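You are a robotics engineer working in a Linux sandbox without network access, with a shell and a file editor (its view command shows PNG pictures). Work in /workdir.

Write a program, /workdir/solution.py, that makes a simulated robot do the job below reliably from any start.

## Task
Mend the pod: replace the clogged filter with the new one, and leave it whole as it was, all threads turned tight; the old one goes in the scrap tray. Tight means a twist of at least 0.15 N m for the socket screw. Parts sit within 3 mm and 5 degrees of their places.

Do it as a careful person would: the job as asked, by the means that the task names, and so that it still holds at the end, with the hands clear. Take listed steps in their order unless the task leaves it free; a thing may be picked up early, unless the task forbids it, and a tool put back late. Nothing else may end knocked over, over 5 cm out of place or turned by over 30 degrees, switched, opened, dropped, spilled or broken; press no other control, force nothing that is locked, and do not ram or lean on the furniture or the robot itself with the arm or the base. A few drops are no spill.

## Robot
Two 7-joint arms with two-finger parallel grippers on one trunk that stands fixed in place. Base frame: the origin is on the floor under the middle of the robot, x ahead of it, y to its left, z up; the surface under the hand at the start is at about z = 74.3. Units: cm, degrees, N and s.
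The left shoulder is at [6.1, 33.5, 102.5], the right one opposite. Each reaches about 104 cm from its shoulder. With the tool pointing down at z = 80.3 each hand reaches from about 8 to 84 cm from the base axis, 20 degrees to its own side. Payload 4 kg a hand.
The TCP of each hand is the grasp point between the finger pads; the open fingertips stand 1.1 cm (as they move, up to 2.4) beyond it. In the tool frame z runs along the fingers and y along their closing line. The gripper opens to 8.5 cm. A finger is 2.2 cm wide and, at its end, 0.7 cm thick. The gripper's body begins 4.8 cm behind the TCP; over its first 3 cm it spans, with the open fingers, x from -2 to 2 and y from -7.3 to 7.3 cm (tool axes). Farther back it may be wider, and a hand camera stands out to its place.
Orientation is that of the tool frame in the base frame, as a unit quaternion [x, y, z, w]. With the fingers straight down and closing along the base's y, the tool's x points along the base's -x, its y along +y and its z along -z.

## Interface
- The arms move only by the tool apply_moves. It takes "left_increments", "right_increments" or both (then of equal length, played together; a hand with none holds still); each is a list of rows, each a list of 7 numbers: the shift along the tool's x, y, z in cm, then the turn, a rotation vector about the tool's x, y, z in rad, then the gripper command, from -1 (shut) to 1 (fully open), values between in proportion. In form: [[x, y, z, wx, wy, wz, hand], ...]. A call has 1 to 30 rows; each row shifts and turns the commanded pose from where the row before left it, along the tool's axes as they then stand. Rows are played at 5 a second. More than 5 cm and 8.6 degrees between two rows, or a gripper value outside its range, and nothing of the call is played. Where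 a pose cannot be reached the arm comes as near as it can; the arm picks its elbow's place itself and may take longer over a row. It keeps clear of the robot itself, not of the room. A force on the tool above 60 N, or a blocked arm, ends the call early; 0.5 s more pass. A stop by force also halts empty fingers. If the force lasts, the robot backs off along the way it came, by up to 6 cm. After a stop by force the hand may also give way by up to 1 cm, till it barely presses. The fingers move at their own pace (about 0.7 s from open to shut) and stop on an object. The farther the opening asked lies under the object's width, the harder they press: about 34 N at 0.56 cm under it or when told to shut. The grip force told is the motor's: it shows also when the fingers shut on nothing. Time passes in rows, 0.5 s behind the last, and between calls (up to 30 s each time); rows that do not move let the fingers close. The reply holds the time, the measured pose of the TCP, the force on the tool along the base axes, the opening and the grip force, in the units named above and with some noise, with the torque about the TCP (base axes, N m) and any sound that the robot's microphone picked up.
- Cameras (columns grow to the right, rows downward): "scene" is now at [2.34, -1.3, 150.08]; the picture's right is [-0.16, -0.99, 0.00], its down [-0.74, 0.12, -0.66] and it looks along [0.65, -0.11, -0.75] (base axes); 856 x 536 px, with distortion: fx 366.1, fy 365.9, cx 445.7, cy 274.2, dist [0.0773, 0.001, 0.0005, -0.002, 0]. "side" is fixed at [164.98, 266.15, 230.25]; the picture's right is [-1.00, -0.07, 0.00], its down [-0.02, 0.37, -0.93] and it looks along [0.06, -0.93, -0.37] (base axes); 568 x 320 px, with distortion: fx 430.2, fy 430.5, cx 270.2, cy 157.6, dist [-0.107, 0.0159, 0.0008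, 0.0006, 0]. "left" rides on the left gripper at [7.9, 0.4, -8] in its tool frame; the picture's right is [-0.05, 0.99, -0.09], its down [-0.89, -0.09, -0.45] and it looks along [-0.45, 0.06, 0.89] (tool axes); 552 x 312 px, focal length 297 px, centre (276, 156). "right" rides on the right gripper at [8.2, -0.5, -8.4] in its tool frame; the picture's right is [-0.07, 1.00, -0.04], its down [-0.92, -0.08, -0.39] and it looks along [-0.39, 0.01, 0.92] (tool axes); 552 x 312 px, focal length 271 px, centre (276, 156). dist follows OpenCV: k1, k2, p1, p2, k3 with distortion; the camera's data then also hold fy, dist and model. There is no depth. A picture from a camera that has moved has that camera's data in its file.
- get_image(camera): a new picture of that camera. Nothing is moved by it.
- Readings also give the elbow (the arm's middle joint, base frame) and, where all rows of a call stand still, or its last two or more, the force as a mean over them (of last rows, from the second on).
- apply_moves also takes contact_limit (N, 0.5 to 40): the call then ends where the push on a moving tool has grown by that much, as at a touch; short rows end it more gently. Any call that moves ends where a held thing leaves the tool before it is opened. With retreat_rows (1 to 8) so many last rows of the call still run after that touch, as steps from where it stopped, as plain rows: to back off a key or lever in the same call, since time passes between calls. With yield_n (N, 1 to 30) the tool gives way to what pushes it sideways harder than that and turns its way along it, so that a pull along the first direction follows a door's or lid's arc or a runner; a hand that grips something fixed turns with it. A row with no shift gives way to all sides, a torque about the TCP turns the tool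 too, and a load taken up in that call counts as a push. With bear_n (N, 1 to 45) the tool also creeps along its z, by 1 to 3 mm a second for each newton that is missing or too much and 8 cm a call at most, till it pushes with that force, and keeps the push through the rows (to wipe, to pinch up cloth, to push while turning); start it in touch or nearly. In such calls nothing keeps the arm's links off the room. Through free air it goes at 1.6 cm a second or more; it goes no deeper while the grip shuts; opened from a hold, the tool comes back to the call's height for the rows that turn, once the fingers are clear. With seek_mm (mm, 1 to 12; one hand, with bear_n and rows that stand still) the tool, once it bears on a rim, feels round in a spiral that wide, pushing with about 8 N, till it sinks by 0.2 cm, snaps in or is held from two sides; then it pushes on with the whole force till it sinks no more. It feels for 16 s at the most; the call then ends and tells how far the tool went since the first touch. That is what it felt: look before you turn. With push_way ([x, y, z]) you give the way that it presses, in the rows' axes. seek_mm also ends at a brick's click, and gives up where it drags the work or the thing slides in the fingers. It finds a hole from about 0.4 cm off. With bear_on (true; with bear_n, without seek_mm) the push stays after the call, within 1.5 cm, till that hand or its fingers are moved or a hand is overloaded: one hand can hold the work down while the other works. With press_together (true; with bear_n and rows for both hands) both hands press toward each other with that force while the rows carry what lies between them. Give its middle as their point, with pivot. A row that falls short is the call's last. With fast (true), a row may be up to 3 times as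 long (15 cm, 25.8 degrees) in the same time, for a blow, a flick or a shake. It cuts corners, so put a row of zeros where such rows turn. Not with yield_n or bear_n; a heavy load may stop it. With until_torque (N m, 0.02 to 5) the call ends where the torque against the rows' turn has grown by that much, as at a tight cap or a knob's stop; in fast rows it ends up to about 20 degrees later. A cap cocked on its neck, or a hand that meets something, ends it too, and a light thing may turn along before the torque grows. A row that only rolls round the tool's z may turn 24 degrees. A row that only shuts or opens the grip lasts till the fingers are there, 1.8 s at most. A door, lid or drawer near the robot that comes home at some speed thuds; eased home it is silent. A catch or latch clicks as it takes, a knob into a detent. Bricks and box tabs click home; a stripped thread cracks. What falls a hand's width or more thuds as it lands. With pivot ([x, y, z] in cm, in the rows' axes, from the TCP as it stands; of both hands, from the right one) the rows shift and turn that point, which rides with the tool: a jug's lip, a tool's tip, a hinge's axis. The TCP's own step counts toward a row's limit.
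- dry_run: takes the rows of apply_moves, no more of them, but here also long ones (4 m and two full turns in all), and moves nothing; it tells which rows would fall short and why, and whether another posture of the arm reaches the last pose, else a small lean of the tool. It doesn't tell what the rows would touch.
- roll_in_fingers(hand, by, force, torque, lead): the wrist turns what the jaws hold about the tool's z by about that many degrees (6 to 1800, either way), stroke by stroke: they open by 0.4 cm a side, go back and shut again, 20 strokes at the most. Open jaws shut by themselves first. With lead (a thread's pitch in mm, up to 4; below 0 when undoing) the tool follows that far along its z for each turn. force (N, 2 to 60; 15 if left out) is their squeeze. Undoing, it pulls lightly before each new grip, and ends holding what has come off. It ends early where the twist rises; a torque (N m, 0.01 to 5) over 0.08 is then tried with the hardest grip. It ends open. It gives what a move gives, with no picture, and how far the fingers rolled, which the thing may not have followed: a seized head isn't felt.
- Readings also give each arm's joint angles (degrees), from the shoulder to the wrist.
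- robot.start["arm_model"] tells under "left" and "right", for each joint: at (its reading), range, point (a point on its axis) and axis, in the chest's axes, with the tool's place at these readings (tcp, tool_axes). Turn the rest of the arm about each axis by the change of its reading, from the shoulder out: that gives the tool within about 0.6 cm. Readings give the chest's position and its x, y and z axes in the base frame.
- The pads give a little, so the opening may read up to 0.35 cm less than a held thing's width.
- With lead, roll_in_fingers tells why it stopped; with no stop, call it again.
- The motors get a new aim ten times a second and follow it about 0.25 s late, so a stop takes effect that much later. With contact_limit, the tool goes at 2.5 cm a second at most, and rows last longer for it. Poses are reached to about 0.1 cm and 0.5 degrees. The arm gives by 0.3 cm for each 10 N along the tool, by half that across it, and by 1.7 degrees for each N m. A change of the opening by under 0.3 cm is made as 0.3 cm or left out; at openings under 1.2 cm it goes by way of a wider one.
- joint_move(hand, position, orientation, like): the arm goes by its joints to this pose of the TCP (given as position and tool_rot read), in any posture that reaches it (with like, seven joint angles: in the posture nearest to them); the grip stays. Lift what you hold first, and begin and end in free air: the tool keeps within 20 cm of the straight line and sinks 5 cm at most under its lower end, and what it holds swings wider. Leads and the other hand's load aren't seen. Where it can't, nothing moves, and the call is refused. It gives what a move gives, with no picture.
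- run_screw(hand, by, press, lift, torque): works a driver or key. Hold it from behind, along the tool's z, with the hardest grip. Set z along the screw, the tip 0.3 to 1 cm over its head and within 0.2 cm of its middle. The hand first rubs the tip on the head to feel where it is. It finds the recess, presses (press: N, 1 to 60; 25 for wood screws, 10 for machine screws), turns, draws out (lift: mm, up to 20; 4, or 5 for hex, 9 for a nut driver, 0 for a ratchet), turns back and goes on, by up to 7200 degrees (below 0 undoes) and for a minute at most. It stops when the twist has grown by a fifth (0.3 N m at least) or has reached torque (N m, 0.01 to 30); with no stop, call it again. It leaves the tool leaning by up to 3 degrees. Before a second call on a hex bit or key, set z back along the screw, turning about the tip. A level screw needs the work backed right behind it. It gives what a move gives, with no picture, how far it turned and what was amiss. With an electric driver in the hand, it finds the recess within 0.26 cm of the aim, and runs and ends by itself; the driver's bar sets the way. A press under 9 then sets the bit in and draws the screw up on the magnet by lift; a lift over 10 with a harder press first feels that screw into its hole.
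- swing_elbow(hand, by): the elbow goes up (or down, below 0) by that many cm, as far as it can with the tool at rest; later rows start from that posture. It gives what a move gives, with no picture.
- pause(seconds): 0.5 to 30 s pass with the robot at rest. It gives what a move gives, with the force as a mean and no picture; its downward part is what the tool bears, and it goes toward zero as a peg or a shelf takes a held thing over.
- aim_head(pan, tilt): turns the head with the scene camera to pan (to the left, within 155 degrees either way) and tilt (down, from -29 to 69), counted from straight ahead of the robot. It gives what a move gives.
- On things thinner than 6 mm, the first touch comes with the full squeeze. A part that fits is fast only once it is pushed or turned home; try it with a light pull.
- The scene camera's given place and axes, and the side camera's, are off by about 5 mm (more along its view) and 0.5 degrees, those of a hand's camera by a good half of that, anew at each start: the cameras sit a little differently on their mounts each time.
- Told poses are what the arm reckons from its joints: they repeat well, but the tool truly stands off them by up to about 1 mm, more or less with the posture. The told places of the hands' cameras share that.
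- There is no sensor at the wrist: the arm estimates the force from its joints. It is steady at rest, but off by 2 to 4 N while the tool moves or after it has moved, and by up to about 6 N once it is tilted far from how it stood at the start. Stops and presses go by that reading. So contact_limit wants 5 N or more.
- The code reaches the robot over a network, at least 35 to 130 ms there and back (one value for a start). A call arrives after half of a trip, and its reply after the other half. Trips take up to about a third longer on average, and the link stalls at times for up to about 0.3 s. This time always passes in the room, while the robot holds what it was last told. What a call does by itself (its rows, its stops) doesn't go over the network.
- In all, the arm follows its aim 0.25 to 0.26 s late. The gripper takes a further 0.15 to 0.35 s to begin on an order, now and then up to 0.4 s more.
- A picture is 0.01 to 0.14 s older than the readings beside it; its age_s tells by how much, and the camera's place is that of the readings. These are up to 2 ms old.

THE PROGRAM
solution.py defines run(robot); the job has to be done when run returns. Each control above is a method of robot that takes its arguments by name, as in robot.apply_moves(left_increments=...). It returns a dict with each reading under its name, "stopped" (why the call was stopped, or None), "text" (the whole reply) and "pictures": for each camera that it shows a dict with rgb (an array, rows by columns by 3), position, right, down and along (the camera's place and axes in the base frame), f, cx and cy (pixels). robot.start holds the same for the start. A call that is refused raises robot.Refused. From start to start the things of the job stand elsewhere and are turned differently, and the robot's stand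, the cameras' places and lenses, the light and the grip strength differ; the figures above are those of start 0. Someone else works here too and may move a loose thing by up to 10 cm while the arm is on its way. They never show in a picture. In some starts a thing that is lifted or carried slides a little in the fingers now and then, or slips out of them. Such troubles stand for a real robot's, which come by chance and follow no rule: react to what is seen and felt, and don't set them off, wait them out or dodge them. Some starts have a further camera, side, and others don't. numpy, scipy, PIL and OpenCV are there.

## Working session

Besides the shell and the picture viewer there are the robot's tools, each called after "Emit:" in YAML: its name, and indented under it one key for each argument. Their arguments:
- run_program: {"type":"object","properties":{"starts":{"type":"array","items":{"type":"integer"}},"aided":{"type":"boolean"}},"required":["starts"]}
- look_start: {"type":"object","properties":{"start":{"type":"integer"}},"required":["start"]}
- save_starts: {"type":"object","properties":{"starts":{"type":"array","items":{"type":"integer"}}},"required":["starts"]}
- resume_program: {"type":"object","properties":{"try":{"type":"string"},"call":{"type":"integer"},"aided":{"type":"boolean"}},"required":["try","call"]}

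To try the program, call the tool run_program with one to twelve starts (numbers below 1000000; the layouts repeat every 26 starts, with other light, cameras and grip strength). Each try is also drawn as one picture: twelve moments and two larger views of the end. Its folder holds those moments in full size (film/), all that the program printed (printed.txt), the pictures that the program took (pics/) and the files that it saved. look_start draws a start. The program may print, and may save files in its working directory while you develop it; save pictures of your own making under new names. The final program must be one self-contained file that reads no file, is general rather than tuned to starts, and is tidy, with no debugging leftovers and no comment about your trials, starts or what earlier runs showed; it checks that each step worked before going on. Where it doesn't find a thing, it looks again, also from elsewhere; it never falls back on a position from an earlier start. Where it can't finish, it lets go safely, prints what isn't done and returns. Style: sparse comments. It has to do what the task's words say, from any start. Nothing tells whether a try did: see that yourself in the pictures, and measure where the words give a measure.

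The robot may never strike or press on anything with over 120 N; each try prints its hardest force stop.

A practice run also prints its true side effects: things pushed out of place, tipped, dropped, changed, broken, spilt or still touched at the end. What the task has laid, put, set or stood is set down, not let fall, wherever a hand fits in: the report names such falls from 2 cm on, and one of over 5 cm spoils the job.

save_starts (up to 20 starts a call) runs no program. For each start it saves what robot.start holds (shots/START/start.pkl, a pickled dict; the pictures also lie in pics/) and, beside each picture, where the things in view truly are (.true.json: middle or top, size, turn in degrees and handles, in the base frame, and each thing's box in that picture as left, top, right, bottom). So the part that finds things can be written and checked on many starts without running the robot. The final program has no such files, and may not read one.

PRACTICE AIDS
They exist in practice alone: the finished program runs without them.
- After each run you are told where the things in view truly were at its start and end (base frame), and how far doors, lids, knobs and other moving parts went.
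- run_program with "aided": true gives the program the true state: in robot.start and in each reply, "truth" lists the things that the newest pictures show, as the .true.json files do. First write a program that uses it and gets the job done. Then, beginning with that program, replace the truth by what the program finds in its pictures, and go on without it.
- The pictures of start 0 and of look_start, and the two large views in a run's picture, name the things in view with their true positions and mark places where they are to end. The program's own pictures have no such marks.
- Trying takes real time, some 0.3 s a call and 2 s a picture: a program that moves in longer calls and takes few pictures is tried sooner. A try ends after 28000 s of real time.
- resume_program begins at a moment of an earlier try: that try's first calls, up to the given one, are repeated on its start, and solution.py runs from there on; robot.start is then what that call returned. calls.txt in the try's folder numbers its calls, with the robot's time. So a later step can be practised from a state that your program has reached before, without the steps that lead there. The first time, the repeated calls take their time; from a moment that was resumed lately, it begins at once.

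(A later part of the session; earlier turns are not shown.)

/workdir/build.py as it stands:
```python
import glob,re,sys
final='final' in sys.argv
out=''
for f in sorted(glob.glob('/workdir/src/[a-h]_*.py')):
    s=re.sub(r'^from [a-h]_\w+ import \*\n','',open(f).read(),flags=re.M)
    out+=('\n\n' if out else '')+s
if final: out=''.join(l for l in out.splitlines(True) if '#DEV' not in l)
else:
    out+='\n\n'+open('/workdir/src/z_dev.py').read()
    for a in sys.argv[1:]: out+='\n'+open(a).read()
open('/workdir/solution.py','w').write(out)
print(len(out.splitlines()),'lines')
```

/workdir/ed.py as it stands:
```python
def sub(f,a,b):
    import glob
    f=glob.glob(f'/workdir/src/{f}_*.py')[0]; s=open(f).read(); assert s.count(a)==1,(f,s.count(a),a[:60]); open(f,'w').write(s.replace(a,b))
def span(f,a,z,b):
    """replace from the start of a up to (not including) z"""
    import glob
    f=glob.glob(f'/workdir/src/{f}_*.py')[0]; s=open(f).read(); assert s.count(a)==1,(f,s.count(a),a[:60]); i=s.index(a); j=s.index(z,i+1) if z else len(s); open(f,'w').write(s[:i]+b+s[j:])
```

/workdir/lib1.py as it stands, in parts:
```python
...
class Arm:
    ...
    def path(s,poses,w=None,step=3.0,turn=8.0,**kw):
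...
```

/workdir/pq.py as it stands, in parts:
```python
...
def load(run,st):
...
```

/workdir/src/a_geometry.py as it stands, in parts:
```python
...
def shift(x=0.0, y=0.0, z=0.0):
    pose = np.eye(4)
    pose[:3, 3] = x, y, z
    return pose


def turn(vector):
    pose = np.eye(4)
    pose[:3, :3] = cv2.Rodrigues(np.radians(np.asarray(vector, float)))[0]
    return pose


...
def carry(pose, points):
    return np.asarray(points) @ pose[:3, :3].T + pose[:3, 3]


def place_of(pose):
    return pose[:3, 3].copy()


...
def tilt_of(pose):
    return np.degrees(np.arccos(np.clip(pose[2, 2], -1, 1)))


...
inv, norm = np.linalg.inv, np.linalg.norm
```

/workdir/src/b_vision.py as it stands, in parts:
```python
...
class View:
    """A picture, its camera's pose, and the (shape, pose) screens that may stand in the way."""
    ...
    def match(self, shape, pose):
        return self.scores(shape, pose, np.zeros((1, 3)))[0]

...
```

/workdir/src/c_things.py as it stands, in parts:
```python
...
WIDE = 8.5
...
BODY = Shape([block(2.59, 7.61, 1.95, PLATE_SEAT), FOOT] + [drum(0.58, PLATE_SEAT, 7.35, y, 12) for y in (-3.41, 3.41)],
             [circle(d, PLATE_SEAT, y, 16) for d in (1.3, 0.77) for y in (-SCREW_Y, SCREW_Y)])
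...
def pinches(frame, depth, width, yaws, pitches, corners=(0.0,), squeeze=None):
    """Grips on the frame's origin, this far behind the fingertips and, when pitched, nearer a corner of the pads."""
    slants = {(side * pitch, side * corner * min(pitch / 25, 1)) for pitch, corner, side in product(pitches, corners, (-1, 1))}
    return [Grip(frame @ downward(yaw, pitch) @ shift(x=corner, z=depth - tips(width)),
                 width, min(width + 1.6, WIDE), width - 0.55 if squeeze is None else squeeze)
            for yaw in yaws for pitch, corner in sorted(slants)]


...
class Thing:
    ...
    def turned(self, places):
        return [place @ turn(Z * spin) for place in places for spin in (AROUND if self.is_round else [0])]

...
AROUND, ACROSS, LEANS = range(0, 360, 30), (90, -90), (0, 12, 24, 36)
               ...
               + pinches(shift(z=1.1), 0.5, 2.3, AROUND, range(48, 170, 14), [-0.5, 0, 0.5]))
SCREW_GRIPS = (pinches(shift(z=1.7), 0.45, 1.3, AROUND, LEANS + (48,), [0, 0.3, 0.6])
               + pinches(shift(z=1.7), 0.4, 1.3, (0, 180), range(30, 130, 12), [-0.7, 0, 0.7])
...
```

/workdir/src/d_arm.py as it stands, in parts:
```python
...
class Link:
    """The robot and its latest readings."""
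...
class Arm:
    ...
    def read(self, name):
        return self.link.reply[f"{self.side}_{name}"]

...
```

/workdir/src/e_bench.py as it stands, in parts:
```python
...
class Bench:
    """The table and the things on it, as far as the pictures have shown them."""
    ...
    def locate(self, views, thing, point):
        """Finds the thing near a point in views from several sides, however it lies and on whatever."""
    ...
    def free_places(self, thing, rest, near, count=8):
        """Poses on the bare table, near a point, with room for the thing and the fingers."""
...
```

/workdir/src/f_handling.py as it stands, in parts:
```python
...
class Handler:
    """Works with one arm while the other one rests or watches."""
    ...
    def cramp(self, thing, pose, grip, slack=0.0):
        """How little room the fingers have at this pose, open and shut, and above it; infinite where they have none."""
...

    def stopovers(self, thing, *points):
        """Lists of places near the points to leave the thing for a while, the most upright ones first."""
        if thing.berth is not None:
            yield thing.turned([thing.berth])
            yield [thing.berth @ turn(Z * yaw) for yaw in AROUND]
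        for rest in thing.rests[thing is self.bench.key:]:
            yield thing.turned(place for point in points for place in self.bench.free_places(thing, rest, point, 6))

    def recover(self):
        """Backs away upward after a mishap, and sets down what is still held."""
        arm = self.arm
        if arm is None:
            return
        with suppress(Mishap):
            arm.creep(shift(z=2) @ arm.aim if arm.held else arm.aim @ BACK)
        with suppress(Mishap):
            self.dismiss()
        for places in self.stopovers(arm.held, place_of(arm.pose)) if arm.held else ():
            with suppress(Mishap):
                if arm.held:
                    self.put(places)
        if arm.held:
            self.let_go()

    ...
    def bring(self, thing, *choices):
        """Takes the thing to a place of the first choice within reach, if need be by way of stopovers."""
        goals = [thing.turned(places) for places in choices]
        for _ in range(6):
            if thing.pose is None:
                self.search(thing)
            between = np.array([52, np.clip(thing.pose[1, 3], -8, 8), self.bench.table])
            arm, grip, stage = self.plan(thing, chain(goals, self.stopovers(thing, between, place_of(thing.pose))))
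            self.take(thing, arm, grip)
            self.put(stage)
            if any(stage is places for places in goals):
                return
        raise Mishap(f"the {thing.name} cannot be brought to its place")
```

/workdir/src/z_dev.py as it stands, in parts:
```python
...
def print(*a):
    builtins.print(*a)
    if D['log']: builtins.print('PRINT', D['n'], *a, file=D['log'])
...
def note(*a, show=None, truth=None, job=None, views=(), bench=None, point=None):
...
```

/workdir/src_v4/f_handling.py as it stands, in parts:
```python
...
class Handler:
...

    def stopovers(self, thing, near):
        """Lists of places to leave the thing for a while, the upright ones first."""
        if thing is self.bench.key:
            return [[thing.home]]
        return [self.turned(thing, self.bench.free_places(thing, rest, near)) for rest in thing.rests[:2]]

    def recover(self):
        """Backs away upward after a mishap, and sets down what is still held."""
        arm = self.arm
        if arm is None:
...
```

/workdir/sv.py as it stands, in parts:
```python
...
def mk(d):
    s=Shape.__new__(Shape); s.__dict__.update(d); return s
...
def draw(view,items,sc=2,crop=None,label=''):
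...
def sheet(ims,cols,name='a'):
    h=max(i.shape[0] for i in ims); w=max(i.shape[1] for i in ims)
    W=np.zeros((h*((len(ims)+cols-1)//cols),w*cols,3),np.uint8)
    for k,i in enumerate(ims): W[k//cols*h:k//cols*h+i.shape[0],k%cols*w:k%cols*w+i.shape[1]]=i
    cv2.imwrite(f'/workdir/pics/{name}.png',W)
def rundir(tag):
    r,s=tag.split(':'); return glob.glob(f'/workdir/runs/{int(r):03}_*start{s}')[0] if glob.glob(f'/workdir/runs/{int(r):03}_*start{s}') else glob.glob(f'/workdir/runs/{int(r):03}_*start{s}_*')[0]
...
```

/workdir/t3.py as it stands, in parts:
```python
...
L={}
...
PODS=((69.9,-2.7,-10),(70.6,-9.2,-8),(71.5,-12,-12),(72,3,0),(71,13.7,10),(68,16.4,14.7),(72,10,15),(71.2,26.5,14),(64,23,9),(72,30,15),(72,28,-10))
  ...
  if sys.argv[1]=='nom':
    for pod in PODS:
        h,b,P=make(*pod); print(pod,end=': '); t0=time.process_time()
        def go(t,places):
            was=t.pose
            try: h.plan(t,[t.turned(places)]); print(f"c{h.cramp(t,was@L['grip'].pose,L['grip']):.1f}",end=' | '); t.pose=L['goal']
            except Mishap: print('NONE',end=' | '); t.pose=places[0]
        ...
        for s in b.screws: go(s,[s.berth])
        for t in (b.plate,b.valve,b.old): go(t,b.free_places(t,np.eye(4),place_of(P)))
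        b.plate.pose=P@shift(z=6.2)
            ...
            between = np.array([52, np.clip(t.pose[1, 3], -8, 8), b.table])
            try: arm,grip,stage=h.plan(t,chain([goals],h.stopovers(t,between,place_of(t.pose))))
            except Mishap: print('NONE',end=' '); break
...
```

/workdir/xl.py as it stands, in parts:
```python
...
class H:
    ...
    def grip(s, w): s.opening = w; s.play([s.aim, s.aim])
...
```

```bash
cd /workdir && python3 - <<'EOF'
from ed import *
span('f', "    def stopovers(self", "    def recover", '''    def stopovers(self, thing, near):
        """Lists of places to leave the thing for a while, the most upright ones first."""
        if thing.berth is not None:
            yield thing.turned([thing.berth])
            yield [thing.berth @ turn(Z * yaw) for yaw in AROUND]
        for rest in thing.rests[thing is self.bench.key:]:
            yield thing.turned(chain(*(self.bench.free_places(thing, rest, near + y * Y, 3) for y in (0, -12, 12))))

''')
sub('f', "self.stopovers(thing, between, place_of(thing.pose))", "self.stopovers(thing, between)")
EOF
sed -i 's/between,place_of(t.pose))/between)/' t3.py; cat /tmp/o1; OMP_NUM_THREADS=1 timeout 550 python3 -u t3.py nom
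```

```text
(69.9, -2.7, -10): l12>12:t0 c0.9 | NONE | r12>12:t0 c0.0 | l12>12:t0 c0.0 | r12>12:t0 c0.0 | l12>12:t0 c0.0 | l30>30:t0 c0.0 | 4
(70.6, -9.2, -8): r24>24:t0 c0.6 | NONE | r0>0:t0 c0.0 | r0>0:t0 c0.0 | r0>0:t0 c0.0 | r24>24:t0 c0.0 | r54>54:t0 c0.0 | 4
(71.5, -12, -12): r24>24:t0 c0.6 | NONE | r0>0:t0 c0.0 | r0>0:t0 c0.0 | r0>0:t0 c0.0 | r24>24:t0 c0.0 | r54>54:t0 c0.0 | 3
(72, 3, 0): l0>0:t0 c0.1 | l24>24:t0 c0.6 | l12>12:t0 c0.0 | l12>12:t0 c0.0 | r12>12:t0 c0.0 | l0>0:t0 c0.0 | l24>24:t0 c0.0 | 3
(71, 13.7, 10): l0>0:t0 c0.1 | l12>12:t0 c0.5 | l0>0:t0 c0.0 | l0>0:t0 c0.0 | l0>0:t0 c0.0 | l0>0:t0 c0.0 | l12>12:t0 c0.0 | 4
(68, 16.4, 14.7): l0>0:t0 c0.1 | l0>0:t0 c0.1 | l0>0:t0 c0.0 | l0>0:t0 c0.0 | l0>0:t0 c0.0 | l0>0:t0 c0.0 | l0>0:t0 c0.0 | 4
(72, 10, 15): l0>0:t0 c0.1 | l12>12:t0 c0.5 | l12>12:t0 c0.0 | l12>12:t0 c0.0 | l12>12:t0 c0.0 | l0>0:t0 c0.0 | l12>12:t0 c0.0 | 4
(71.2, 26.5, 14): l0>0:t0 c0.1 | l0>0:t0 c0.1 | l0>0:t0 c0.0 | l0>0:t0 c0.0 | l0>0:t0 c0.0 | l0>0:t0 c0.0 | l0>0:t0 c0.0 | 4
(64, 23, 9): l0>0:t0 c0.1 | l0>0:t0 c0.1 | l0>0:t0 c0.0 | l0>0:t0 c0.0 | l0>0:t0 c0.0 | l0>0:t0 c0.0 | l0>0:t0 c0.0 | 5
(72, 30, 15): l0>0:t0 c0.1 | l0>0:t0 c0.1 | l0>0:t0 c0.0 | l0>0:t0 c0.0 | l0>0:t0 c0.0 | l0>0:t0 c0.0 | l0>0:t0 c0.0 | 5
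(72, 28, -10): l12>12:t0 c0.5 | l12>12:t0 c0.5 | l0>0:t0 c0.0 | l0>0:t0 c0.0 | l0>0:t0 c0.0 | l12>12:t0 c0.0 | l12>12:t0 c0.0 | 7
(69.9, -2.7, -10): l12>12:t0 c0.9 | NONE | r12>12:t0 c0.0 | l12>12:t0 c0.0 | r12>12:t0 c0.0 | l12>12:t0 c0.0 | l30>30:t0 c0.0 | 4
(70.6, -9.2, -8): r24>24:t0 c0.6 | NONE | r0>0:t0 c0.0 | r0>0:t0 c0.0 | r0>0:t0 c0.0 | r24>24:t0 c0.0 | r54>54:t0 c0.0 | 4
(71.5, -12, -12): r24>24:t0 c0.6 | NONE | r0>0:t0 c0.0 | r0>0:t0 c0.0 | r0>0:t0 c0.0 | r24>24:t0 c0.0 | r54>54:t0 c0.0 | 4
(72, 3, 0): l0>0:t0 c0.1 | l24>24:t0 c0.6 | l12>12:t0 c0.0 | l12>12:t0 c0.0 | r12>12:t0 c0.0 | l0>0:t0 c0.0 | l24>24:t0 c0.0 | 4
(71, 13.7, 10): l0>0:t0 c0.1 | l12>12:t0 c0.5 | l0>0:t0 c0.0 | l0>0:t0 c0.0 | l0>0:t0 c0.0 | l0>0:t0 c0.0 | l12>12:t0 c0.0 | 4
(68, 16.4, 14.7): l0>0:t0 c0.1 | l0>0:t0 c0.1 | l0>0:t0 c0.0 | l0>0:t0 c0.0 | l0>0:t0 c0.0 | l0>0:t0 c0.0 | l0>0:t0 c0.0 | 5
(72, 10, 15): l0>0:t0 c0.1 | l12>12:t0 c0.5 | l12>12:t0 c0.0 | l12>12:t0 c0.0 | l12>12:t0 c0.0 | l0>0:t0 c0.0 | l12>12:t0 c0.0 | 4
(71.2, 26.5, 14): l0>0:t0 c0.1 | l0>0:t0 c0.1 | l0>0:t0 c0.0 | l0>0:t0 c0.0 | l0>0:t0 c0.0 | l0>0:t0 c0.0 | l0>0:t0 c0.0 | 4
(64, 23, 9): l0>0:t0 c0.1 | l0>0:t0 c0.1 | l0>0:t0 c0.0 | l0>0:t0 c0.0 | l0>0:t0 c0.0 | l0>0:t0 c0.0 | l0>0:t0 c0.0 | 5
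(72, 30, 15): l0>0:t0 c0.1 | l0>0:t0 c0.1 | l0>0:t0 c0.0 | l0>0:t0 c0.0 | l0>0:t0 c0.0 | l0>0:t0 c0.0 | l0>0:t0 c0.0 | 4
(72, 28, -10): l12>12:t0 c0.5 | l12>12:t0 c0.5 | l0>0:t0 c0.0 | l0>0:t0 c0.0 | l0>0:t0 c0.0 | l12>12:t0 c0.0 | l12>12:t0 c0.0 | 4
```

```bash
cd /workdir && python3 - <<'EOF'
from ed import *
sub('c', "pinches(shift(z=1.7), 0.45, 1.3, AROUND, LEANS + (48,), [0, 0.3, 0.6])", "pinches(shift(z=1.7), 0.42, 1.3, AROUND, range(0, 60, 8), [0, 0.25, 0.45, 0.65])")
EOF
python3 - <<'EOF'
s=open('/workdir/t3.py').read()
s=s.replace('''print(f"c{h.cramp(t,was@L['grip'].pose,L['grip']):.1f}",end=' | ')''','''print(f"c{max(h.cramp(t,p@L['grip'].pose,L['grip']) for p in (was,L['goal'])):.1f}",end='|')''').replace("for pod in PODS:","for pod in PODS[:7]:").replace("for t in (b.plate,b.valve,b.old): go","for t in (): go")
open('/workdir/t3.py','w').write(s)
EOF
OMP_NUM_THREADS=1 timeout 550 python3 -u t3.py nom
```

```text
(69.9, -2.7, -10): l8>8:t0 c0.7|r56>56:t0 c2.0|l8>8:t0 c0.7|l30>30:t0 c1.1|6
(70.6, -9.2, -8): r24>24:t0 c0.2|r56>56:t0 c2.0|r24>24:t0 c0.2|r56>56:t0 c2.0|6
(71.5, -12, -12): r24>24:t0 c0.2|r56>56:t0 c2.0|r24>24:t0 c0.2|r56>56:t0 c2.0|5
(72, 3, 0): l0>0:t0 c0.1|l24>24:t0 c0.2|l0>0:t0 c0.1|l24>24:t0 c0.2|6
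(71, 13.7, 10): l0>0:t0 c0.1|l8>8:t0 c0.3|l0>0:t0 c0.1|l8>8:t0 c0.3|6
(68, 16.4, 14.7): l0>0:t0 c0.1|l0>0:t0 c0.1|l0>0:t0 c0.1|l0>0:t0 c0.1|7
(72, 10, 15): l0>0:t0 c0.1|l16>16:t0 c0.3|l0>0:t0 c0.1|l16>16:t0 c0.3|6
```

```bash
cd /workdir && cat > inject.py <<'EOF'
INJ = dict(rng=None, left=None, step=None, done=set(), p={'hex key': .4, 'socket screw': .3, 'suction plate': .5, 'touch valve': .5, 'new filter': .6, 'clogged filter': .6})
_call, _take, _persist = Link.call, Handler.take, Handler.persist
def persist(self, *a, **k):
    if INJ['rng'] is None: INJ['rng'] = np.random.default_rng(int(abs(sum(self.link.reply['left_position'])) * 1000))
    INJ['fresh'] = True; INJ['h'] = self
    return _persist(self, *a, **k)
def take(self, thing, arm, grip):
    INJ['left'] = None
    if INJ['fresh'] and INJ['rng'].random() < INJ['p'][thing.name]: INJ['left'] = int(INJ['rng'].integers(3, 24 if thing.name == 'hex key' else 17))
    INJ['fresh'] = False
    return _take(self, thing, arm, grip)
def call(self, control, **a):
    arm = INJ.get('h') and INJ['h'].arm
    key = arm and f'{arm.side}_increments'
    if arm and arm.held and INJ['left'] is not None and key in a:
        rows = a[key]; k = INJ['left']
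        if k < len(rows):
            INJ['left'] = None; shut = rows[0][6]; wide = min(1, 2 * (arm.grip.width + 0.9) / WIDE - 1)
            tail = (rows[k:k + 2] + [[0] * 7] * 3)[:4]
            _call(self, control, **{key: (rows[:k] + [r[:6] + [wide] for r in tail])[:30]})
            _call(self, control, **{key: [[0] * 6 + [shut]] * 2})
            note('INJECT', arm.held.name, sys._getframe(2).f_code.co_name, carry(inv(INJ['h'].bench.pod.pose), place_of(arm.pose @ arm.hold)), arm.width)
            self.reply = dict(self.reply, stopped='left the tool' if arm.width < arm.grip.width - 0.3 else 'injected')
            return
        INJ['left'] -= len(rows)
    _call(self, control, **a)
Link.call, Handler.take, Handler.persist = call, take, persist
EOF
python3 build.py inject.py && python3 -c "import solution"
```

```text
1766 lines
```

Emit:
run_program:
  starts: [27,28,29,30,32,33,34,35,38,39,40,41]
  aided: true

```text
start 27: the program ran to its end; ended at 1500 s after 961 calls; force stops 0; side effects: none; picture: runs/034_start27/film.png
truly, at the start (base frame, cm): new filter middle [59.8, 8.7, 75.5], turned -35.0 degrees; suction plate middle [67.3, 20.2, 81.9], turned -82.0 degrees; socket screw middle [66.5, 26.5, 80.8], turned -82.0 degrees; socket screw middle [68.2, 14.0, 80.8], turned -82.0 degrees; scrap tray top [65.8, -14.7, 74.4], turned -69.0 degrees; tee handle hex key middle [62.6, 50.4, 80.3], turned -82.0 degrees; scrap tray middle [65.8, -14.7, 75.6], turned -69.0 degrees
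truly, at the end (base frame, cm): new filter middle [67.3, 20.2, 80.1], turned -31.0 degrees; suction plate middle [67.3, 20.3, 81.9], turned -82.0 degrees; socket screw middle [66.5, 26.5, 80.8], turned -12.0 degrees; socket screw middle [68.2, 14.0, 80.8], turned -143.0 degrees; clogged filter middle [65.7, -16.0, 75.9], turned 109.0 degrees; scrap tray top [65.8, -14.7, 74.4], turned -69.0 degrees; tee handle hex key middle [62.6, 50.4, 80.3], turned -82.0 degrees
Trying again: the key has shifted in the fingers.
Trying again: the clogged filter slipped out of the fingers.
Trying again: the clogged filter is not where it should be.
Trying again: the clogged filter is not where it should be.
Trying again: the socket screw slipped out of the fingers.
Trying again: the socket screw slipped out of the fingers.
The pod is mended.
t 1500.0 calls 961 cpu 113

start 28: the program ran to its end; ended at 1095 s after 580 calls; force stops 0; side effects: none; picture: runs/034_start28/film.png
truly, at the start (base frame, cm): new filter middle [79.1, -7.3, 76.2], turned 169.0 degrees; suction plate middle [68.0, 16.4, 82.5], turned -75.0 degrees; socket screw middle [66.4, 22.5, 81.4], turned -75.0 degrees; socket screw middle [69.6, 10.3, 81.4], turned -75.0 degrees; scrap tray top [68.5, -17.6, 75.1], turned -71.0 degrees; tee handle hex key middle [59.8, 45.8, 81.0], turned -75.0 degrees; scrap tray middle [68.5, -17.6, 76.2], turned -71.0 degrees
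truly, at the end (base frame, cm): new filter middle [79.1, -7.3, 76.2], turned 169.0 degrees; touch valve middle [61.9, 17.4, 76.1], turned -139.0 degrees; suction plate middle [57.0, 12.0, 76.3], turned -74.0 degrees; socket screw middle [61.2, 40.4, 79.8], turned -19.0 degrees; socket screw middle [62.3, 36.5, 79.8], turned 32.0 degrees; clogged filter middle [68.0, 16.4, 80.8], turned -75.0 degrees; scrap tray top [68.5, -17.6, 75.1], turned -71.0 degrees; tee handle hex key middle [59.8, 45.7, 81.0], turned -75.0 degrees
Trying again: the key has shifted in the fingers.
Trying again: the key has shifted in the fingers.
Trying again: the touch valve slipped out of the fingers.
Trying again: no hand can take the touch valve where it is.
Trying again: no hand can take the touch valve where it is.
Trying again: no hand can take the touch valve where it is.
Trying again: no hand can take the touch valve where it is.
Trying again: no hand can take the touch valve where it is.
Trying again: no hand can take the touch valve where it is.
Trying again: no hand can take the touch valve where it is.
Trying again: no hand can take the touch valve where it is.
Trying again: no hand can take the touch valve where it is.
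Stopped: no hand can take the touch valve where it is. Not done: take off the touch valve; put the clogged filter in the scrap tray; fit the new filter; fit the touch valve; fit the suction plate; put in the first screw; put in the second screw; tighten the screws and put the key back.
t 1094.9 calls 580 cpu 172

start 29: the program ran to its end; ended at 1168 s after 794 calls; force stops 0; side effects: none; picture: runs/034_start29/film.png
truly, at the start (base frame, cm): new filter middle [69.1, -10.5, 75.7], turned -29.0 degrees; suction plate middle [66.4, 15.2, 82.1], turned -82.0 degrees; socket screw middle [65.6, 21.4, 81.0], turned -82.0 degrees; socket screw middle [67.2, 8.9, 81.0], turned -82.0 degrees; scrap tray top [56.5, -6.4, 74.6], turned -88.0 degrees; scrap tray middle [56.5, -6.4, 75.7], turned -88.0 degrees; tee handle hex key middle [61.9, 45.3, 80.5], turned -82.0 degrees
truly, at the end (base frame, cm): new filter middle [66.5, 15.2, 80.3], turned -13.0 degrees; suction plate middle [66.4, 15.1, 82.1], turned -83.0 degrees; socket screw middle [65.6, 21.4, 81.0], turned -54.0 degrees; socket screw middle [67.2, 8.9, 81.0], turned -88.0 degrees; clogged filter middle [58.3, -2.9, 76.1], turned -86.0 degrees; scrap tray top [56.5, -6.4, 74.6], turned -88.0 degrees; tee handle hex key middle [61.9, 45.3, 80.5], turned -83.0 degrees
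Trying again: the clogged filter slipped out of the fingers.
Trying again: the new filter slipped out of the fingers.
Trying again: the socket screw slipped out of the fingers.
The pod is mended.
t 1167.9 calls 794 cpu 62

start 30: the program ran to its end; ended at 118 s after 50 calls; force stops 0; side effects: none; picture: runs/034_start30/film.png
truly, at the start (base frame, cm): new filter middle [53.7, 17.2, 75.6], turned 99.0 degrees; suction plate middle [67.8, 22.1, 81.9], turned -83.0 degrees; socket screw middle [67.0, 28.3, 80.8], turned -83.0 degrees; socket screw middle [68.6, 15.8, 80.8], turned -83.0 degrees; scrap tray top [83.6, -0.2, 74.5], turned -8.0 degrees; tee handle hex key middle [63.4, 52.3, 80.4], turned -83.0 degrees
truly, at the end (base frame, cm): new filter middle [53.7, 17.2, 75.6], turned 99.0 degrees; suction plate middle [67.8, 22.1, 81.9], turned -83.0 degrees; socket screw middle [67.0, 28.3, 80.8], turned -83.0 degrees; socket screw middle [68.6, 15.8, 80.8], turned -83.0 degrees; scrap tray top [83.6, -0.2, 74.5], turned -8.0 degrees; tee handle hex key middle [63.4, 52.3, 80.4], turned -83.0 degrees
Stopped: the rack is nowhere to be seen. Not done: find the tray and the new filter; find the key; undo the screws; take out the first screw; take out the second screw; take off the suction plate; take off the touch valve; put the clogged filter in the scrap tray; fit the new filter; fit the touch valve; fit the suction plate; put in the first screw; put in the second screw; tighten the screws and put the key back.
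t 118.1 calls 50 cpu 6

start 32: the program ran to its end; ended at 1180 s after 714 calls; force stops 0; side effects: none; picture: runs/034_start32/film.png
truly, at the start (base frame, cm): new filter middle [56.8, -0.8, 74.6], turned -176.0 degrees; touch valve middle [68.1, 23.9, 81.6], turned -87.0 degrees; suction plate middle [68.1, 23.9, 81.0], turned -87.0 degrees; socket screw middle [67.8, 30.2, 79.9], turned -87.0 degrees; socket screw middle [68.5, 17.6, 79.9], turned -87.0 degrees; scrap tray top [73.4, 2.1, 73.5], turned -81.0 degrees; tee handle hex key middle [65.9, 54.3, 79.4], turned -87.0 degrees; scrap tray middle [73.4, 2.1, 74.6], turned -81.0 degrees
truly, at the end (base frame, cm): suction plate middle [68.1, 23.9, 81.0], turned -87.0 degrees; socket screw middle [67.8, 30.2, 80.4], turned -1.0 degrees; socket screw middle [68.5, 17.6, 80.4], turned -10.0 degrees; clogged filter middle [73.4, 2.1, 75.0], turned -81.0 degrees; scrap tray top [73.4, 2.1, 73.5], turned -81.0 degrees
Trying again: the hex key slipped out of the fingers.
Trying again: the right arm was stopped on its way.
Trying again: the socket screw slipped out of the fingers.
Trying again: the suction plate slipped out of the fingers.
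Trying again: the new filter slipped out of the fingers.
Trying again: the suction plate slipped out of the fingers.
Trying again: the socket screw slipped out of the fingers.
Trying again: the hex key slipped out of the fingers.
Trying again: no hand can take the hex key where it is.
Trying again: no hand can take the hex key where it is.
Trying again: no hand can take the hex key where it is.
Trying again: no hand can take the hex key where it is.
Trying again: no hand can take the hex key where it is.
Trying again: no hand can take the hex key where it is.
Trying again: no hand can take the hex key where it is.
Trying again: no hand can take the hex key where it is.
Trying again: no hand can take the hex key where it is.
Stopped: no hand can take the hex key where it is. Not done: tighten the screws and put the key back.
t 1180.4 calls 714 cpu 164

start 33: the program ran to its end; ended at 1176 s after 678 calls; force stops 0; side effects: none; picture: runs/034_start33/film.png
truly, at the start (base frame, cm): new filter middle [71.7, 27.9, 75.1], turned 160.0 degrees; touch valve middle [66.9, 15.1, 82.0], turned -80.0 degrees; suction plate middle [66.9, 15.1, 81.4], turned -80.0 degrees; socket screw middle [65.8, 21.3, 80.3], turned -80.0 degrees; socket screw middle [68.0, 8.9, 80.3], turned -80.0 degrees; scrap tray top [69.9, -20.4, 74.0], turned -106.0 degrees; tee handle hex key middle [61.1, 45.1, 79.9], turned -80.0 degrees; scrap tray middle [69.9, -20.4, 75.1], turned -106.0 degrees
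truly, at the end (base frame, cm): new filter middle [67.0, 15.1, 79.7], turned 169.0 degrees; suction plate middle [66.9, 15.2, 81.4], turned -80.0 degrees; socket screw middle [65.8, 21.3, 80.8], turned -24.0 degrees; socket screw middle [68.0, 8.9, 80.8], turned -154.0 degrees; clogged filter middle [69.9, -20.3, 75.5], turned -106.0 degrees; scrap tray top [69.9, -20.4, 74.0], turned -106.0 degrees
Trying again: the key has shifted in the fingers.
Trying again: the suction plate slipped out of the fingers.
Trying again: the suction plate slipped out of the fingers.
Trying again: the new filter slipped out of the fingers.
Trying again: the suction plate slipped out of the fingers.
Trying again: the socket screw slipped out of the fingers.
Trying again: the hex key slipped out of the fingers.
Trying again: no hand can take the hex key where it is.
Trying again: no hand can take the hex key where it is.
Trying again: no hand can take the hex key where it is.
Trying again: no hand can take the hex key where it is.
Trying again: no hand can take the hex key where it is.
Trying again: no hand can take the hex key where it is.
Trying again: no hand can take the hex key where it is.
Trying again: no hand can take the hex key where it is.
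Trying again: no hand can take the hex key where it is.
Stopped: no hand can take the hex key where it is. Not done: tighten the screws and put the key back.
t 1176.1 calls 678 cpu 246

start 34: the program ran to its end; ended at 731 s after 375 calls; force stops 0; side effects: none; picture: runs/034_start34/film.png
truly, at the start (base frame, cm): new filter middle [53.4, 16.5, 76.0], turned 65.0 degrees; suction plate middle [66.6, 20.6, 82.4], turned -88.0 degrees; socket screw middle [66.4, 26.9, 81.3], turned -88.0 degrees; socket screw middle [66.9, 14.3, 81.3], turned -88.0 degrees; scrap tray top [65.3, -2.0, 75.0], turned 47.0 degrees; tee handle hex key middle [65.1, 51.1, 80.8], turned -88.0 degrees; scrap tray middle [65.3, -2.0, 76.1], turned 47.0 degrees
truly, at the end (base frame, cm): new filter middle [53.4, 16.5, 76.0], turned 65.0 degrees; touch valve middle [66.6, 20.6, 83.0], turned -88.0 degrees; suction plate middle [66.6, 20.6, 82.4], turned -88.0 degrees; socket screw middle [66.4, 26.9, 81.3], turned -88.0 degrees; socket screw middle [66.9, 14.3, 81.3], turned -88.0 degrees; scrap tray top [65.3, -2.0, 75.0], turned 47.0 degrees; scrap tray middle [65.3, -2.0, 76.1], turned 47.0 degrees
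Trying again: the hex key slipped out of the fingers.
Trying again: the right arm was stopped on its way.
Trying again: the right arm was stopped on its way.
Trying again: the right arm was stopped on its way.
Trying again: the right arm was stopped on its way.
Trying again: the right arm was stopped on its way.
Trying again: the right arm was stopped on its way.
Trying again: the right arm was stopped on its way.
Trying again: the right arm was stopped on its way.
Trying again: the left arm was stopped on its way.
Stopped: the left arm was stopped on its way. Not done: undo the screws; take out the first screw; take out the second screw; take off the suction plate; take off the touch valve; put the clogged filter in the scrap tray; fit the new filter; fit the touch valve; fit the suction plate; put in the first screw; put in the second screw; tighten the screws and put the key back.
t 730.6 calls 375 cpu 78

start 35: the program ran to its end; ended at 712 s after 443 calls; force stops 0; side effects: none; picture: runs/034_start35/film.png
truly, at the start (base frame, cm): new filter middle [75.4, 12.7, 75.4], turned 131.0 degrees; suction plate middle [68.4, -3.3, 81.7], turned -95.0 degrees; socket screw middle [68.9, 3.0, 80.6], turned -95.0 degrees; socket screw middle [67.9, -9.6, 80.6], turned -95.0 degrees; scrap tray top [68.3, -26.5, 74.3], turned -69.0 degrees; tee handle hex key middle [70.4, 27.2, 80.2], turned -95.0 degrees; scrap tray middle [68.3, -26.5, 75.3], turned -69.0 degrees
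truly, at the end (base frame, cm): new filter middle [75.4, 12.7, 75.4], turned 131.0 degrees; suction plate middle [68.4, -3.3, 81.7], turned -95.0 degrees; socket screw middle [69.8, 21.7, 79.1], turned -61.0 degrees; socket screw middle [67.9, -9.5, 81.1], turned -25.0 degrees; scrap tray top [68.3, -26.5, 74.3], turned -69.0 degrees
Trying again: the socket screw slipped out of the fingers.
Trying again: no hand can take the socket screw where it is.
Trying again: no hand can take the socket screw where it is.
Trying again: no hand can take the socket screw where it is.
Trying again: no hand can take the socket screw where it is.
Trying again: no hand can take the socket screw where it is.
Trying again: no hand can take the socket screw where it is.
Trying again: no hand can take the socket screw where it is.
Trying again: no hand can take the socket screw where it is.
Trying again: no hand can take the socket screw where it is.
Stopped: no hand can take the socket screw where it is. Not done: take out the first screw; take out the second screw; take off the suction plate; take off the touch valve; put the clogged filter in the scrap tray; fit the new filter; fit the touch valve; fit the suction plate; put in the first screw; put in the second screw; tighten the screws and put the key back.
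t 711.6 calls 443 cpu 122

start 38: the program ran to its end; ended at 912 s after 516 calls; force stops 0; side effects: none; picture: runs/034_start38/film.png
truly, at the start (base frame, cm): new filter middle [61.0, -4.9, 76.4], turned 66.0 degrees; suction plate middle [67.3, 13.7, 82.7], turned -83.0 degrees; socket screw middle [66.5, 20.0, 81.6], turned -83.0 degrees; socket screw middle [68.2, 7.5, 81.6], turned -83.0 degrees; scrap tray top [67.4, -20.4, 75.3], turned -125.0 degrees; tee handle hex key middle [62.9, 43.9, 81.2], turned -83.0 degrees; scrap tray middle [67.4, -20.4, 76.5], turned -125.0 degrees; vacuum pod leaflet middle [86.3, 25.5, 87.4], turned -94.0 degrees
truly, at the end (base frame, cm): new filter middle [61.0, -4.9, 76.4], turned 66.0 degrees; touch valve middle [59.9, 19.1, 75.8], turned 58.0 degrees; suction plate middle [54.1, 15.1, 76.5], turned -83.0 degrees; socket screw middle [63.6, 38.3, 80.0], turned -32.0 degrees; socket screw middle [64.2, 34.4, 80.0], turned 51.0 degrees; clogged filter middle [67.3, 13.7, 81.0], turned -83.0 degrees; scrap tray top [67.4, -20.4, 75.3], turned -125.0 degrees; tee handle hex key middle [62.9, 43.9, 81.2], turned -83.0 degrees
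Trying again: the left arm was stopped on its way.
Trying again: the hex key is not where it should be.
Trying again: the key has shifted in the fingers.
Trying again: the socket screw slipped out of the fingers.
Trying again: the touch valve slipped out of the fingers.
Trying again: no hand can take the touch valve where it is.
Trying again: no hand can take the touch valve where it is.
Stopped: the touch valve is nowhere to be seen. Not done: take off the touch valve; put the clogged filter in the scrap tray; fit the new filter; fit the touch valve; fit the suction plate; put in the first screw; put in the second screw; tighten the screws and put the key back.
t 911.7 calls 516 cpu 140

start 39: the program ran to its end; ended at 303 s after 143 calls; force stops 0; side effects: none; picture: runs/034_start39/film.png
truly, at the start (base frame, cm): new filter middle [81.6, 17.0, 76.1], turned 172.0 degrees; suction plate middle [71.2, 26.5, 82.5], turned -76.0 degrees; socket screw middle [69.7, 32.6, 81.4], turned -76.0 degrees; scrap tray top [56.5, 10.4, 75.1], turned -139.0 degrees; tee handle hex key middle [63.4, 56.0, 80.9], turned -76.0 degrees; scrap tray middle [56.5, 10.4, 76.2], turned -139.0 degrees
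truly, at the end (base frame, cm): new filter middle [81.6, 17.0, 76.1], turned 172.0 degrees; touch valve middle [71.2, 26.5, 83.1], turned -76.0 degrees; suction plate middle [71.2, 26.5, 82.5], turned -76.0 degrees; socket screw middle [69.7, 32.6, 81.4], turned -76.0 degrees; socket screw middle [72.7, 20.4, 81.4], turned -76.0 degrees; scrap tray top [56.5, 10.4, 75.1], turned -139.0 degrees
Trying again: the hex key slipped out of the fingers.
Trying again: no hand can take the hex key where it is.
Trying again: no hand can take the hex key where it is.
Trying again: no hand can take the hex key where it is.
Trying again: no hand can take the hex key where it is.
Trying again: no hand can take the hex key where it is.
Trying again: no hand can take the hex key where it is.
Trying again: no hand can take the hex key where it is.
Trying again: no hand can take the hex key where it is.
Trying again: no hand can take the hex key where it is.
Stopped: no hand can take the hex key where it is. Not done: undo the screws; take out the first screw; take out the second screw; take off the suction plate; take off the touch valve; put the clogged filter in the scrap tray; fit the new filter; fit the touch valve; fit the suction plate; put in the first screw; put in the second screw; tighten the screws and put the key back.
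t 302.9 calls 143 cpu 85

start 40: the program ran to its end; ended at 776 s after 453 calls; force stops 0; side effects: none; picture: runs/034_start40/film.png
truly, at the start (base frame, cm): new filter middle [71.8, 25.8, 75.4], turned -16.0 degrees; touch valve middle [64.2, 23.2, 82.3], turned -81.0 degrees; suction plate middle [64.2, 23.2, 81.7], turned -81.0 degrees; socket screw middle [63.3, 29.5, 80.6], turned -81.0 degrees; socket screw middle [65.2, 17.0, 80.6], turned -81.0 degrees; scrap tray top [73.4, 0.7, 74.3], turned -122.0 degrees; tee handle hex key middle [59.2, 53.3, 80.2], turned -81.0 degrees; scrap tray middle [73.4, 0.7, 75.5], turned -122.0 degrees
truly, at the end (base frame, cm): new filter middle [75.3, 25.6, 75.4], turned 150.0 degrees; touch valve middle [42.1, 23.9, 75.3], turned -78.0 degrees; suction plate middle [51.0, 24.0, 75.5], turned -82.0 degrees; socket screw middle [60.1, 47.8, 79.0], turned 14.0 degrees; socket screw middle [60.7, 43.9, 79.0], turned 60.0 degrees; clogged filter middle [73.3, 0.8, 75.8], turned -32.0 degrees; scrap tray top [73.4, 0.7, 74.3], turned -122.0 degrees; tee handle hex key middle [59.2, 53.3, 80.2], turned -81.0 degrees
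Trying again: the hex key slipped out of the fingers.
Trying again: the suction plate slipped out of the fingers.
Trying again: the new filter slipped out of the fingers.
Trying again: the new filter is not where it should be.
Trying again: the new filter is not where it should be.
Trying again: the new filter is not where it should be.
Trying again: the new filter is not where it should be.
Trying again: the new filter is not where it should be.
Trying again: the new filter is not where it should be.
Trying again: the new filter is not where it should be.
Trying again: the new filter is not where it should be.
Trying again: the new filter is not where it should be.
Stopped: the new filter is not where it should be. Not done: fit the new filter; fit the touch valve; fit the suction plate; put in the first screw; put in the second screw; tighten the screws and put the key back.
t 776.2 calls 453 cpu 137

start 41: the program ran to its end; ended at 1730 s after 1348 calls; force stops 1, the hardest at 60 N; side effects: none; picture: runs/034_start41/film.png
truly, at the start (base frame, cm): new filter middle [72.1, 47.3, 75.0], turned 167.0 degrees; touch valve middle [66.2, 27.3, 82.0], turned -83.0 degrees; suction plate middle [66.2, 27.3, 81.4], turned -83.0 degrees; socket screw middle [65.5, 33.6, 80.3], turned -83.0 degrees; socket screw middle [67.0, 21.1, 80.3], turned -83.0 degrees; scrap tray top [53.8, 11.8, 74.0], turned 71.0 degrees; tee handle hex key middle [62.1, 57.5, 79.8], turned -83.0 degrees; scrap tray middle [53.8, 11.8, 75.2], turned 71.0 degrees
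truly, at the end (base frame, cm): new filter middle [72.1, 47.3, 75.0], turned 167.0 degrees; suction plate middle [66.2, 27.3, 81.4], turned -83.0 degrees; socket screw middle [65.5, 33.6, 80.3], turned -83.0 degrees; scrap tray top [53.8, 11.8, 74.0], turned 71.0 degrees; tee handle hex key middle [40.2, 24.1, 74.6], turned -33.0 degrees
Trying again: the hex key slipped out of the fingers.
Trying again: the hex key cannot be brought to its place.
Trying again: the hex key cannot be brought to its place.
Trying again: the hex key cannot be brought to its place.
Trying again: the hex key cannot be brought to its place.
Trying again: the hex key cannot be brought to its place.
Trying again: the hex key cannot be brought to its place.
Trying again: the hex key cannot be brought to its place.
Trying again: the hex key cannot be brought to its place.
Trying again: the hex key cannot be brought to its place.
Stopped: the hex key cannot be brought to its place. Not done: undo the screws; take out the first screw; take out the second screw; take off the suction plate; take off the touch valve; put the clogged filter in the scrap tray; fit the new filter; fit the touch valve; fit the suction plate; put in the first screw; put in the second screw; tighten the screws and put the key back.
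t 1730.2 calls 1348 cpu 278
```

```bash
cd /workdir && cat > inj.sh <<'EOF'
#!/bin/bash
for d in /workdir/runs/$(printf %03d $1)_*; do echo "== ${d##*start}"; awk '$3=="INJECT"{printf "%s %s %s %s %s: ",$1,$5,$7,$8,$9; f=1} f&&$3=="locate"{s=$0; sub(/.*\] ERR/,"ERR",s); sub(/.*\] at/,"at",s); match($0,/[0-9.]+\] (ERR|at)/); print substr($0,RSTART,4), s; f=0}' $d/log.txt | sed -E 's/([^0-9])0\.([0-9])/\1.\2/g; s/yaw [^ ]+ //'; done
EOF
chmod +x inj.sh; ./inj.sh 34
```

```text
== 27
360 filter [-.39 -2.87 9.98]: .46 ERR [-.07 -.23 1.01] tilt 47.2/44 #60
547 screw [-.03 6.25 7.40]: .82 ERR [-.10 -.05 -.13] tilt .0/0 #101
585 screw [-.42 14.07 6.90]: .74 ERR [-.09 -.01 -.13] tilt .0/0 #108
== 28
362 valve [-4.73 5.95 8.80]: .47 ERR [.08 .04 -.10] tilt 54.0/49 #60
== 29
285 filter [-11.10 -17.84 4.55]: .84 ERR [.06 .02 -.10] tilt .0/0 #51
308 filter [-.60 -20.05 2.60]: .86 ERR [.03 -.03 -.10] tilt .0/0 #55
419 screw [-.50 20.99 6.33]: .79 ERR [.00 .07 -.15] tilt .0/0 #74
== 30
== 32
41 key [-.38 26.11 7.79]: .76 ERR [-.01 -.02 .05] tilt 78.9/79 #13
324 screw [-.05 8.87 8.92]: .87 ERR [-.03 .01 -.10] tilt .0/0 #51
464 filter [-10.18 -19.24 2.46]: .84 ERR [.05 -.01 -.05] tilt .0/0 #78
524 plate [-5.60 -1.11 11.31]: .90 ERR [.00 -.00 -.10] tilt .0/0 #89
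589 screw [-.23 7.25 12.51]: .74 ERR [-.03 .02 -.01] tilt 78.0/76 #100
648 key [-.33 27.00 7.80]: .70 at [60.94 58.21 78.84] tilt 177.0 #111
== 33
405 filter [.01 .07 6.61]: .88 ERR [.01 .06 -.10] tilt .0/0 #71
561 screw [-.49 15.54 7.80]: .71 ERR [.02 .11 -.05] tilt .0/0 #99
599 key [-.54 24.44 8.09]: .05 ERR [-15.50 10.54 .50] tilt .1/180 #106
== 34
40 key [-.20 15.41 8.19]: .73 ERR [.16 .04 -.07] tilt 89.7/90 #13
== 35
377 screw [-.56 24.92 5.52]: .70 ERR [-1.31 -.22 -.77] tilt 81.6/21 #61
== 38
41 key [-.29 18.40 8.07]: .05 ERR [18.31 12.26 5.07] tilt .5/90 #13
363 screw [-.00 -6.22 8.18]: .87 ERR [-.08 -.12 -.08] tilt .0/0 #58
423 valve [-5.58 1.13 7.99]: .56 ERR [.01 -.08 -.09] tilt 124.0/125 #70
== 39
40 key [-.31 22.49 7.33]: .05 ERR [-18.69 28.90 3.95] tilt .4/70 #13
== 40
41 key [-.38 30.57 3.89]: .84 ERR [.04 -.01 -.05] tilt .3/0 #14
264 plate [.01 -.11 10.47]: .95 ERR [-.03 -.02 .00] tilt .0/0 #47
348 filter [5.27 .86 8.43]: .62 ERR [.04 -.04 -.05] tilt .0/180 #64
== 41
40 key [-.26 25.94 8.31]: .77 ERR [-.02 -.08 -.03] tilt 123.3/124 #13
```

```bash
cd /workdir && cat > lv.py <<'EOF'
"""lv.py run:start n ... : overlay saved multi-view searches (re=1 runs locate anew)"""
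import sys,time; sys.path.insert(0,'/workdir/src')
from sv import *
import e_bench as E
from e_bench import *
def unpack(d):
    v=View.__new__(View); v.__dict__.update(d); v.rgb=cv2.imdecode(v.rgb,1); v.image=cv2.GaussianBlur(v.rgb.astype(np.float32),(0,0),0.7); v.grains={}
    v.screens=[(mk(s),p) for s,p in v.screens]; v.hands=[(mk(s),p) for s,p in v.hands]; return v
def loadloc(f):
    D=pickle.load(open(f,'rb')); b=Bench(); b.table=D['table']
    for t,(sh,pose,last,seats,berth) in zip(b.things,D['things']):
        if t in (b.leaflet,b.tray): t.shape=sh and mk(sh)
        t.pose,t.last_seen,t.seats,t.berth=pose,last,seats,berth
    b.pod.shape=BODY
    return D,b,b.things[D['index']],[unpack(v) for v in D['views']]
MID = {'hex key': 5.7, 'suction plate': 1.65, 'touch valve': 1.4, 'clogged filter': 1.5, 'new filter': 1.5, 'socket screw': 1.05}
def err(D,t,pose):
    T=[x for x in D['truth'] if x['name'].endswith(t.name) and 'centre' in x]
    if pose is None: return 'none'
    c=carry(pose,MID[t.name]*Z)
    if not T: return f'at {c.round(1)} tilt {tilt_of(pose):.0f}'
    x=min(T,key=lambda x:norm(c-x['centre'])); return f"err {norm(c-x['centre']):.2f} tilt {tilt_of(pose):.0f}/{x['tilt']}"
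def redo(D,b,t,views):
    L={}; E.note=lambda *a,**k: L.update(a=a,pose=k['show'][2])
    for v in views: v.screens=[]
    t0=time.process_time(); ok=b.locate(views,t,D['point'])
    return L['pose'],f"{'ok' if ok else 'NO'} {np.array(L['a'][-1]).round(2)} {err(D,t,L['pose'])} {time.process_time()-t0:.0f}s"
if __name__=='__main__':
    o=dict(s='1',c='3',crop='',re='',v='012',o='1'); ims=[]
    for a in sys.argv[1:]:
        if '=' in a: k,v=a.split('='); o[k]=v
    crop=tuple(map(int,o['crop'].split('x'))) if o['crop'] else None
    for a in sys.argv[1:]:
        if ':' in a: d=rundir(a); tag=a
        elif '=' not in a:
            D,b,t,views=loadloc(f'{d}/s{int(a):03}.pkl'); pose=D['pose']
            if o['re']: pose,txt=redo(D,b,t,views); print(tag,a,txt)
            for k in o['v']: ims.append(draw(views[int(k)],[(t.shape,pose)],float(o['s']),crop,f'{tag}#{a}'))
    sheet(ims,min(int(o['c']),len(ims)))
EOF
python3 lv.py 34:32 111 34:33 106 34:38 13 34:39 13 34:41 13 s=0.7
```

```text
(no output)
```

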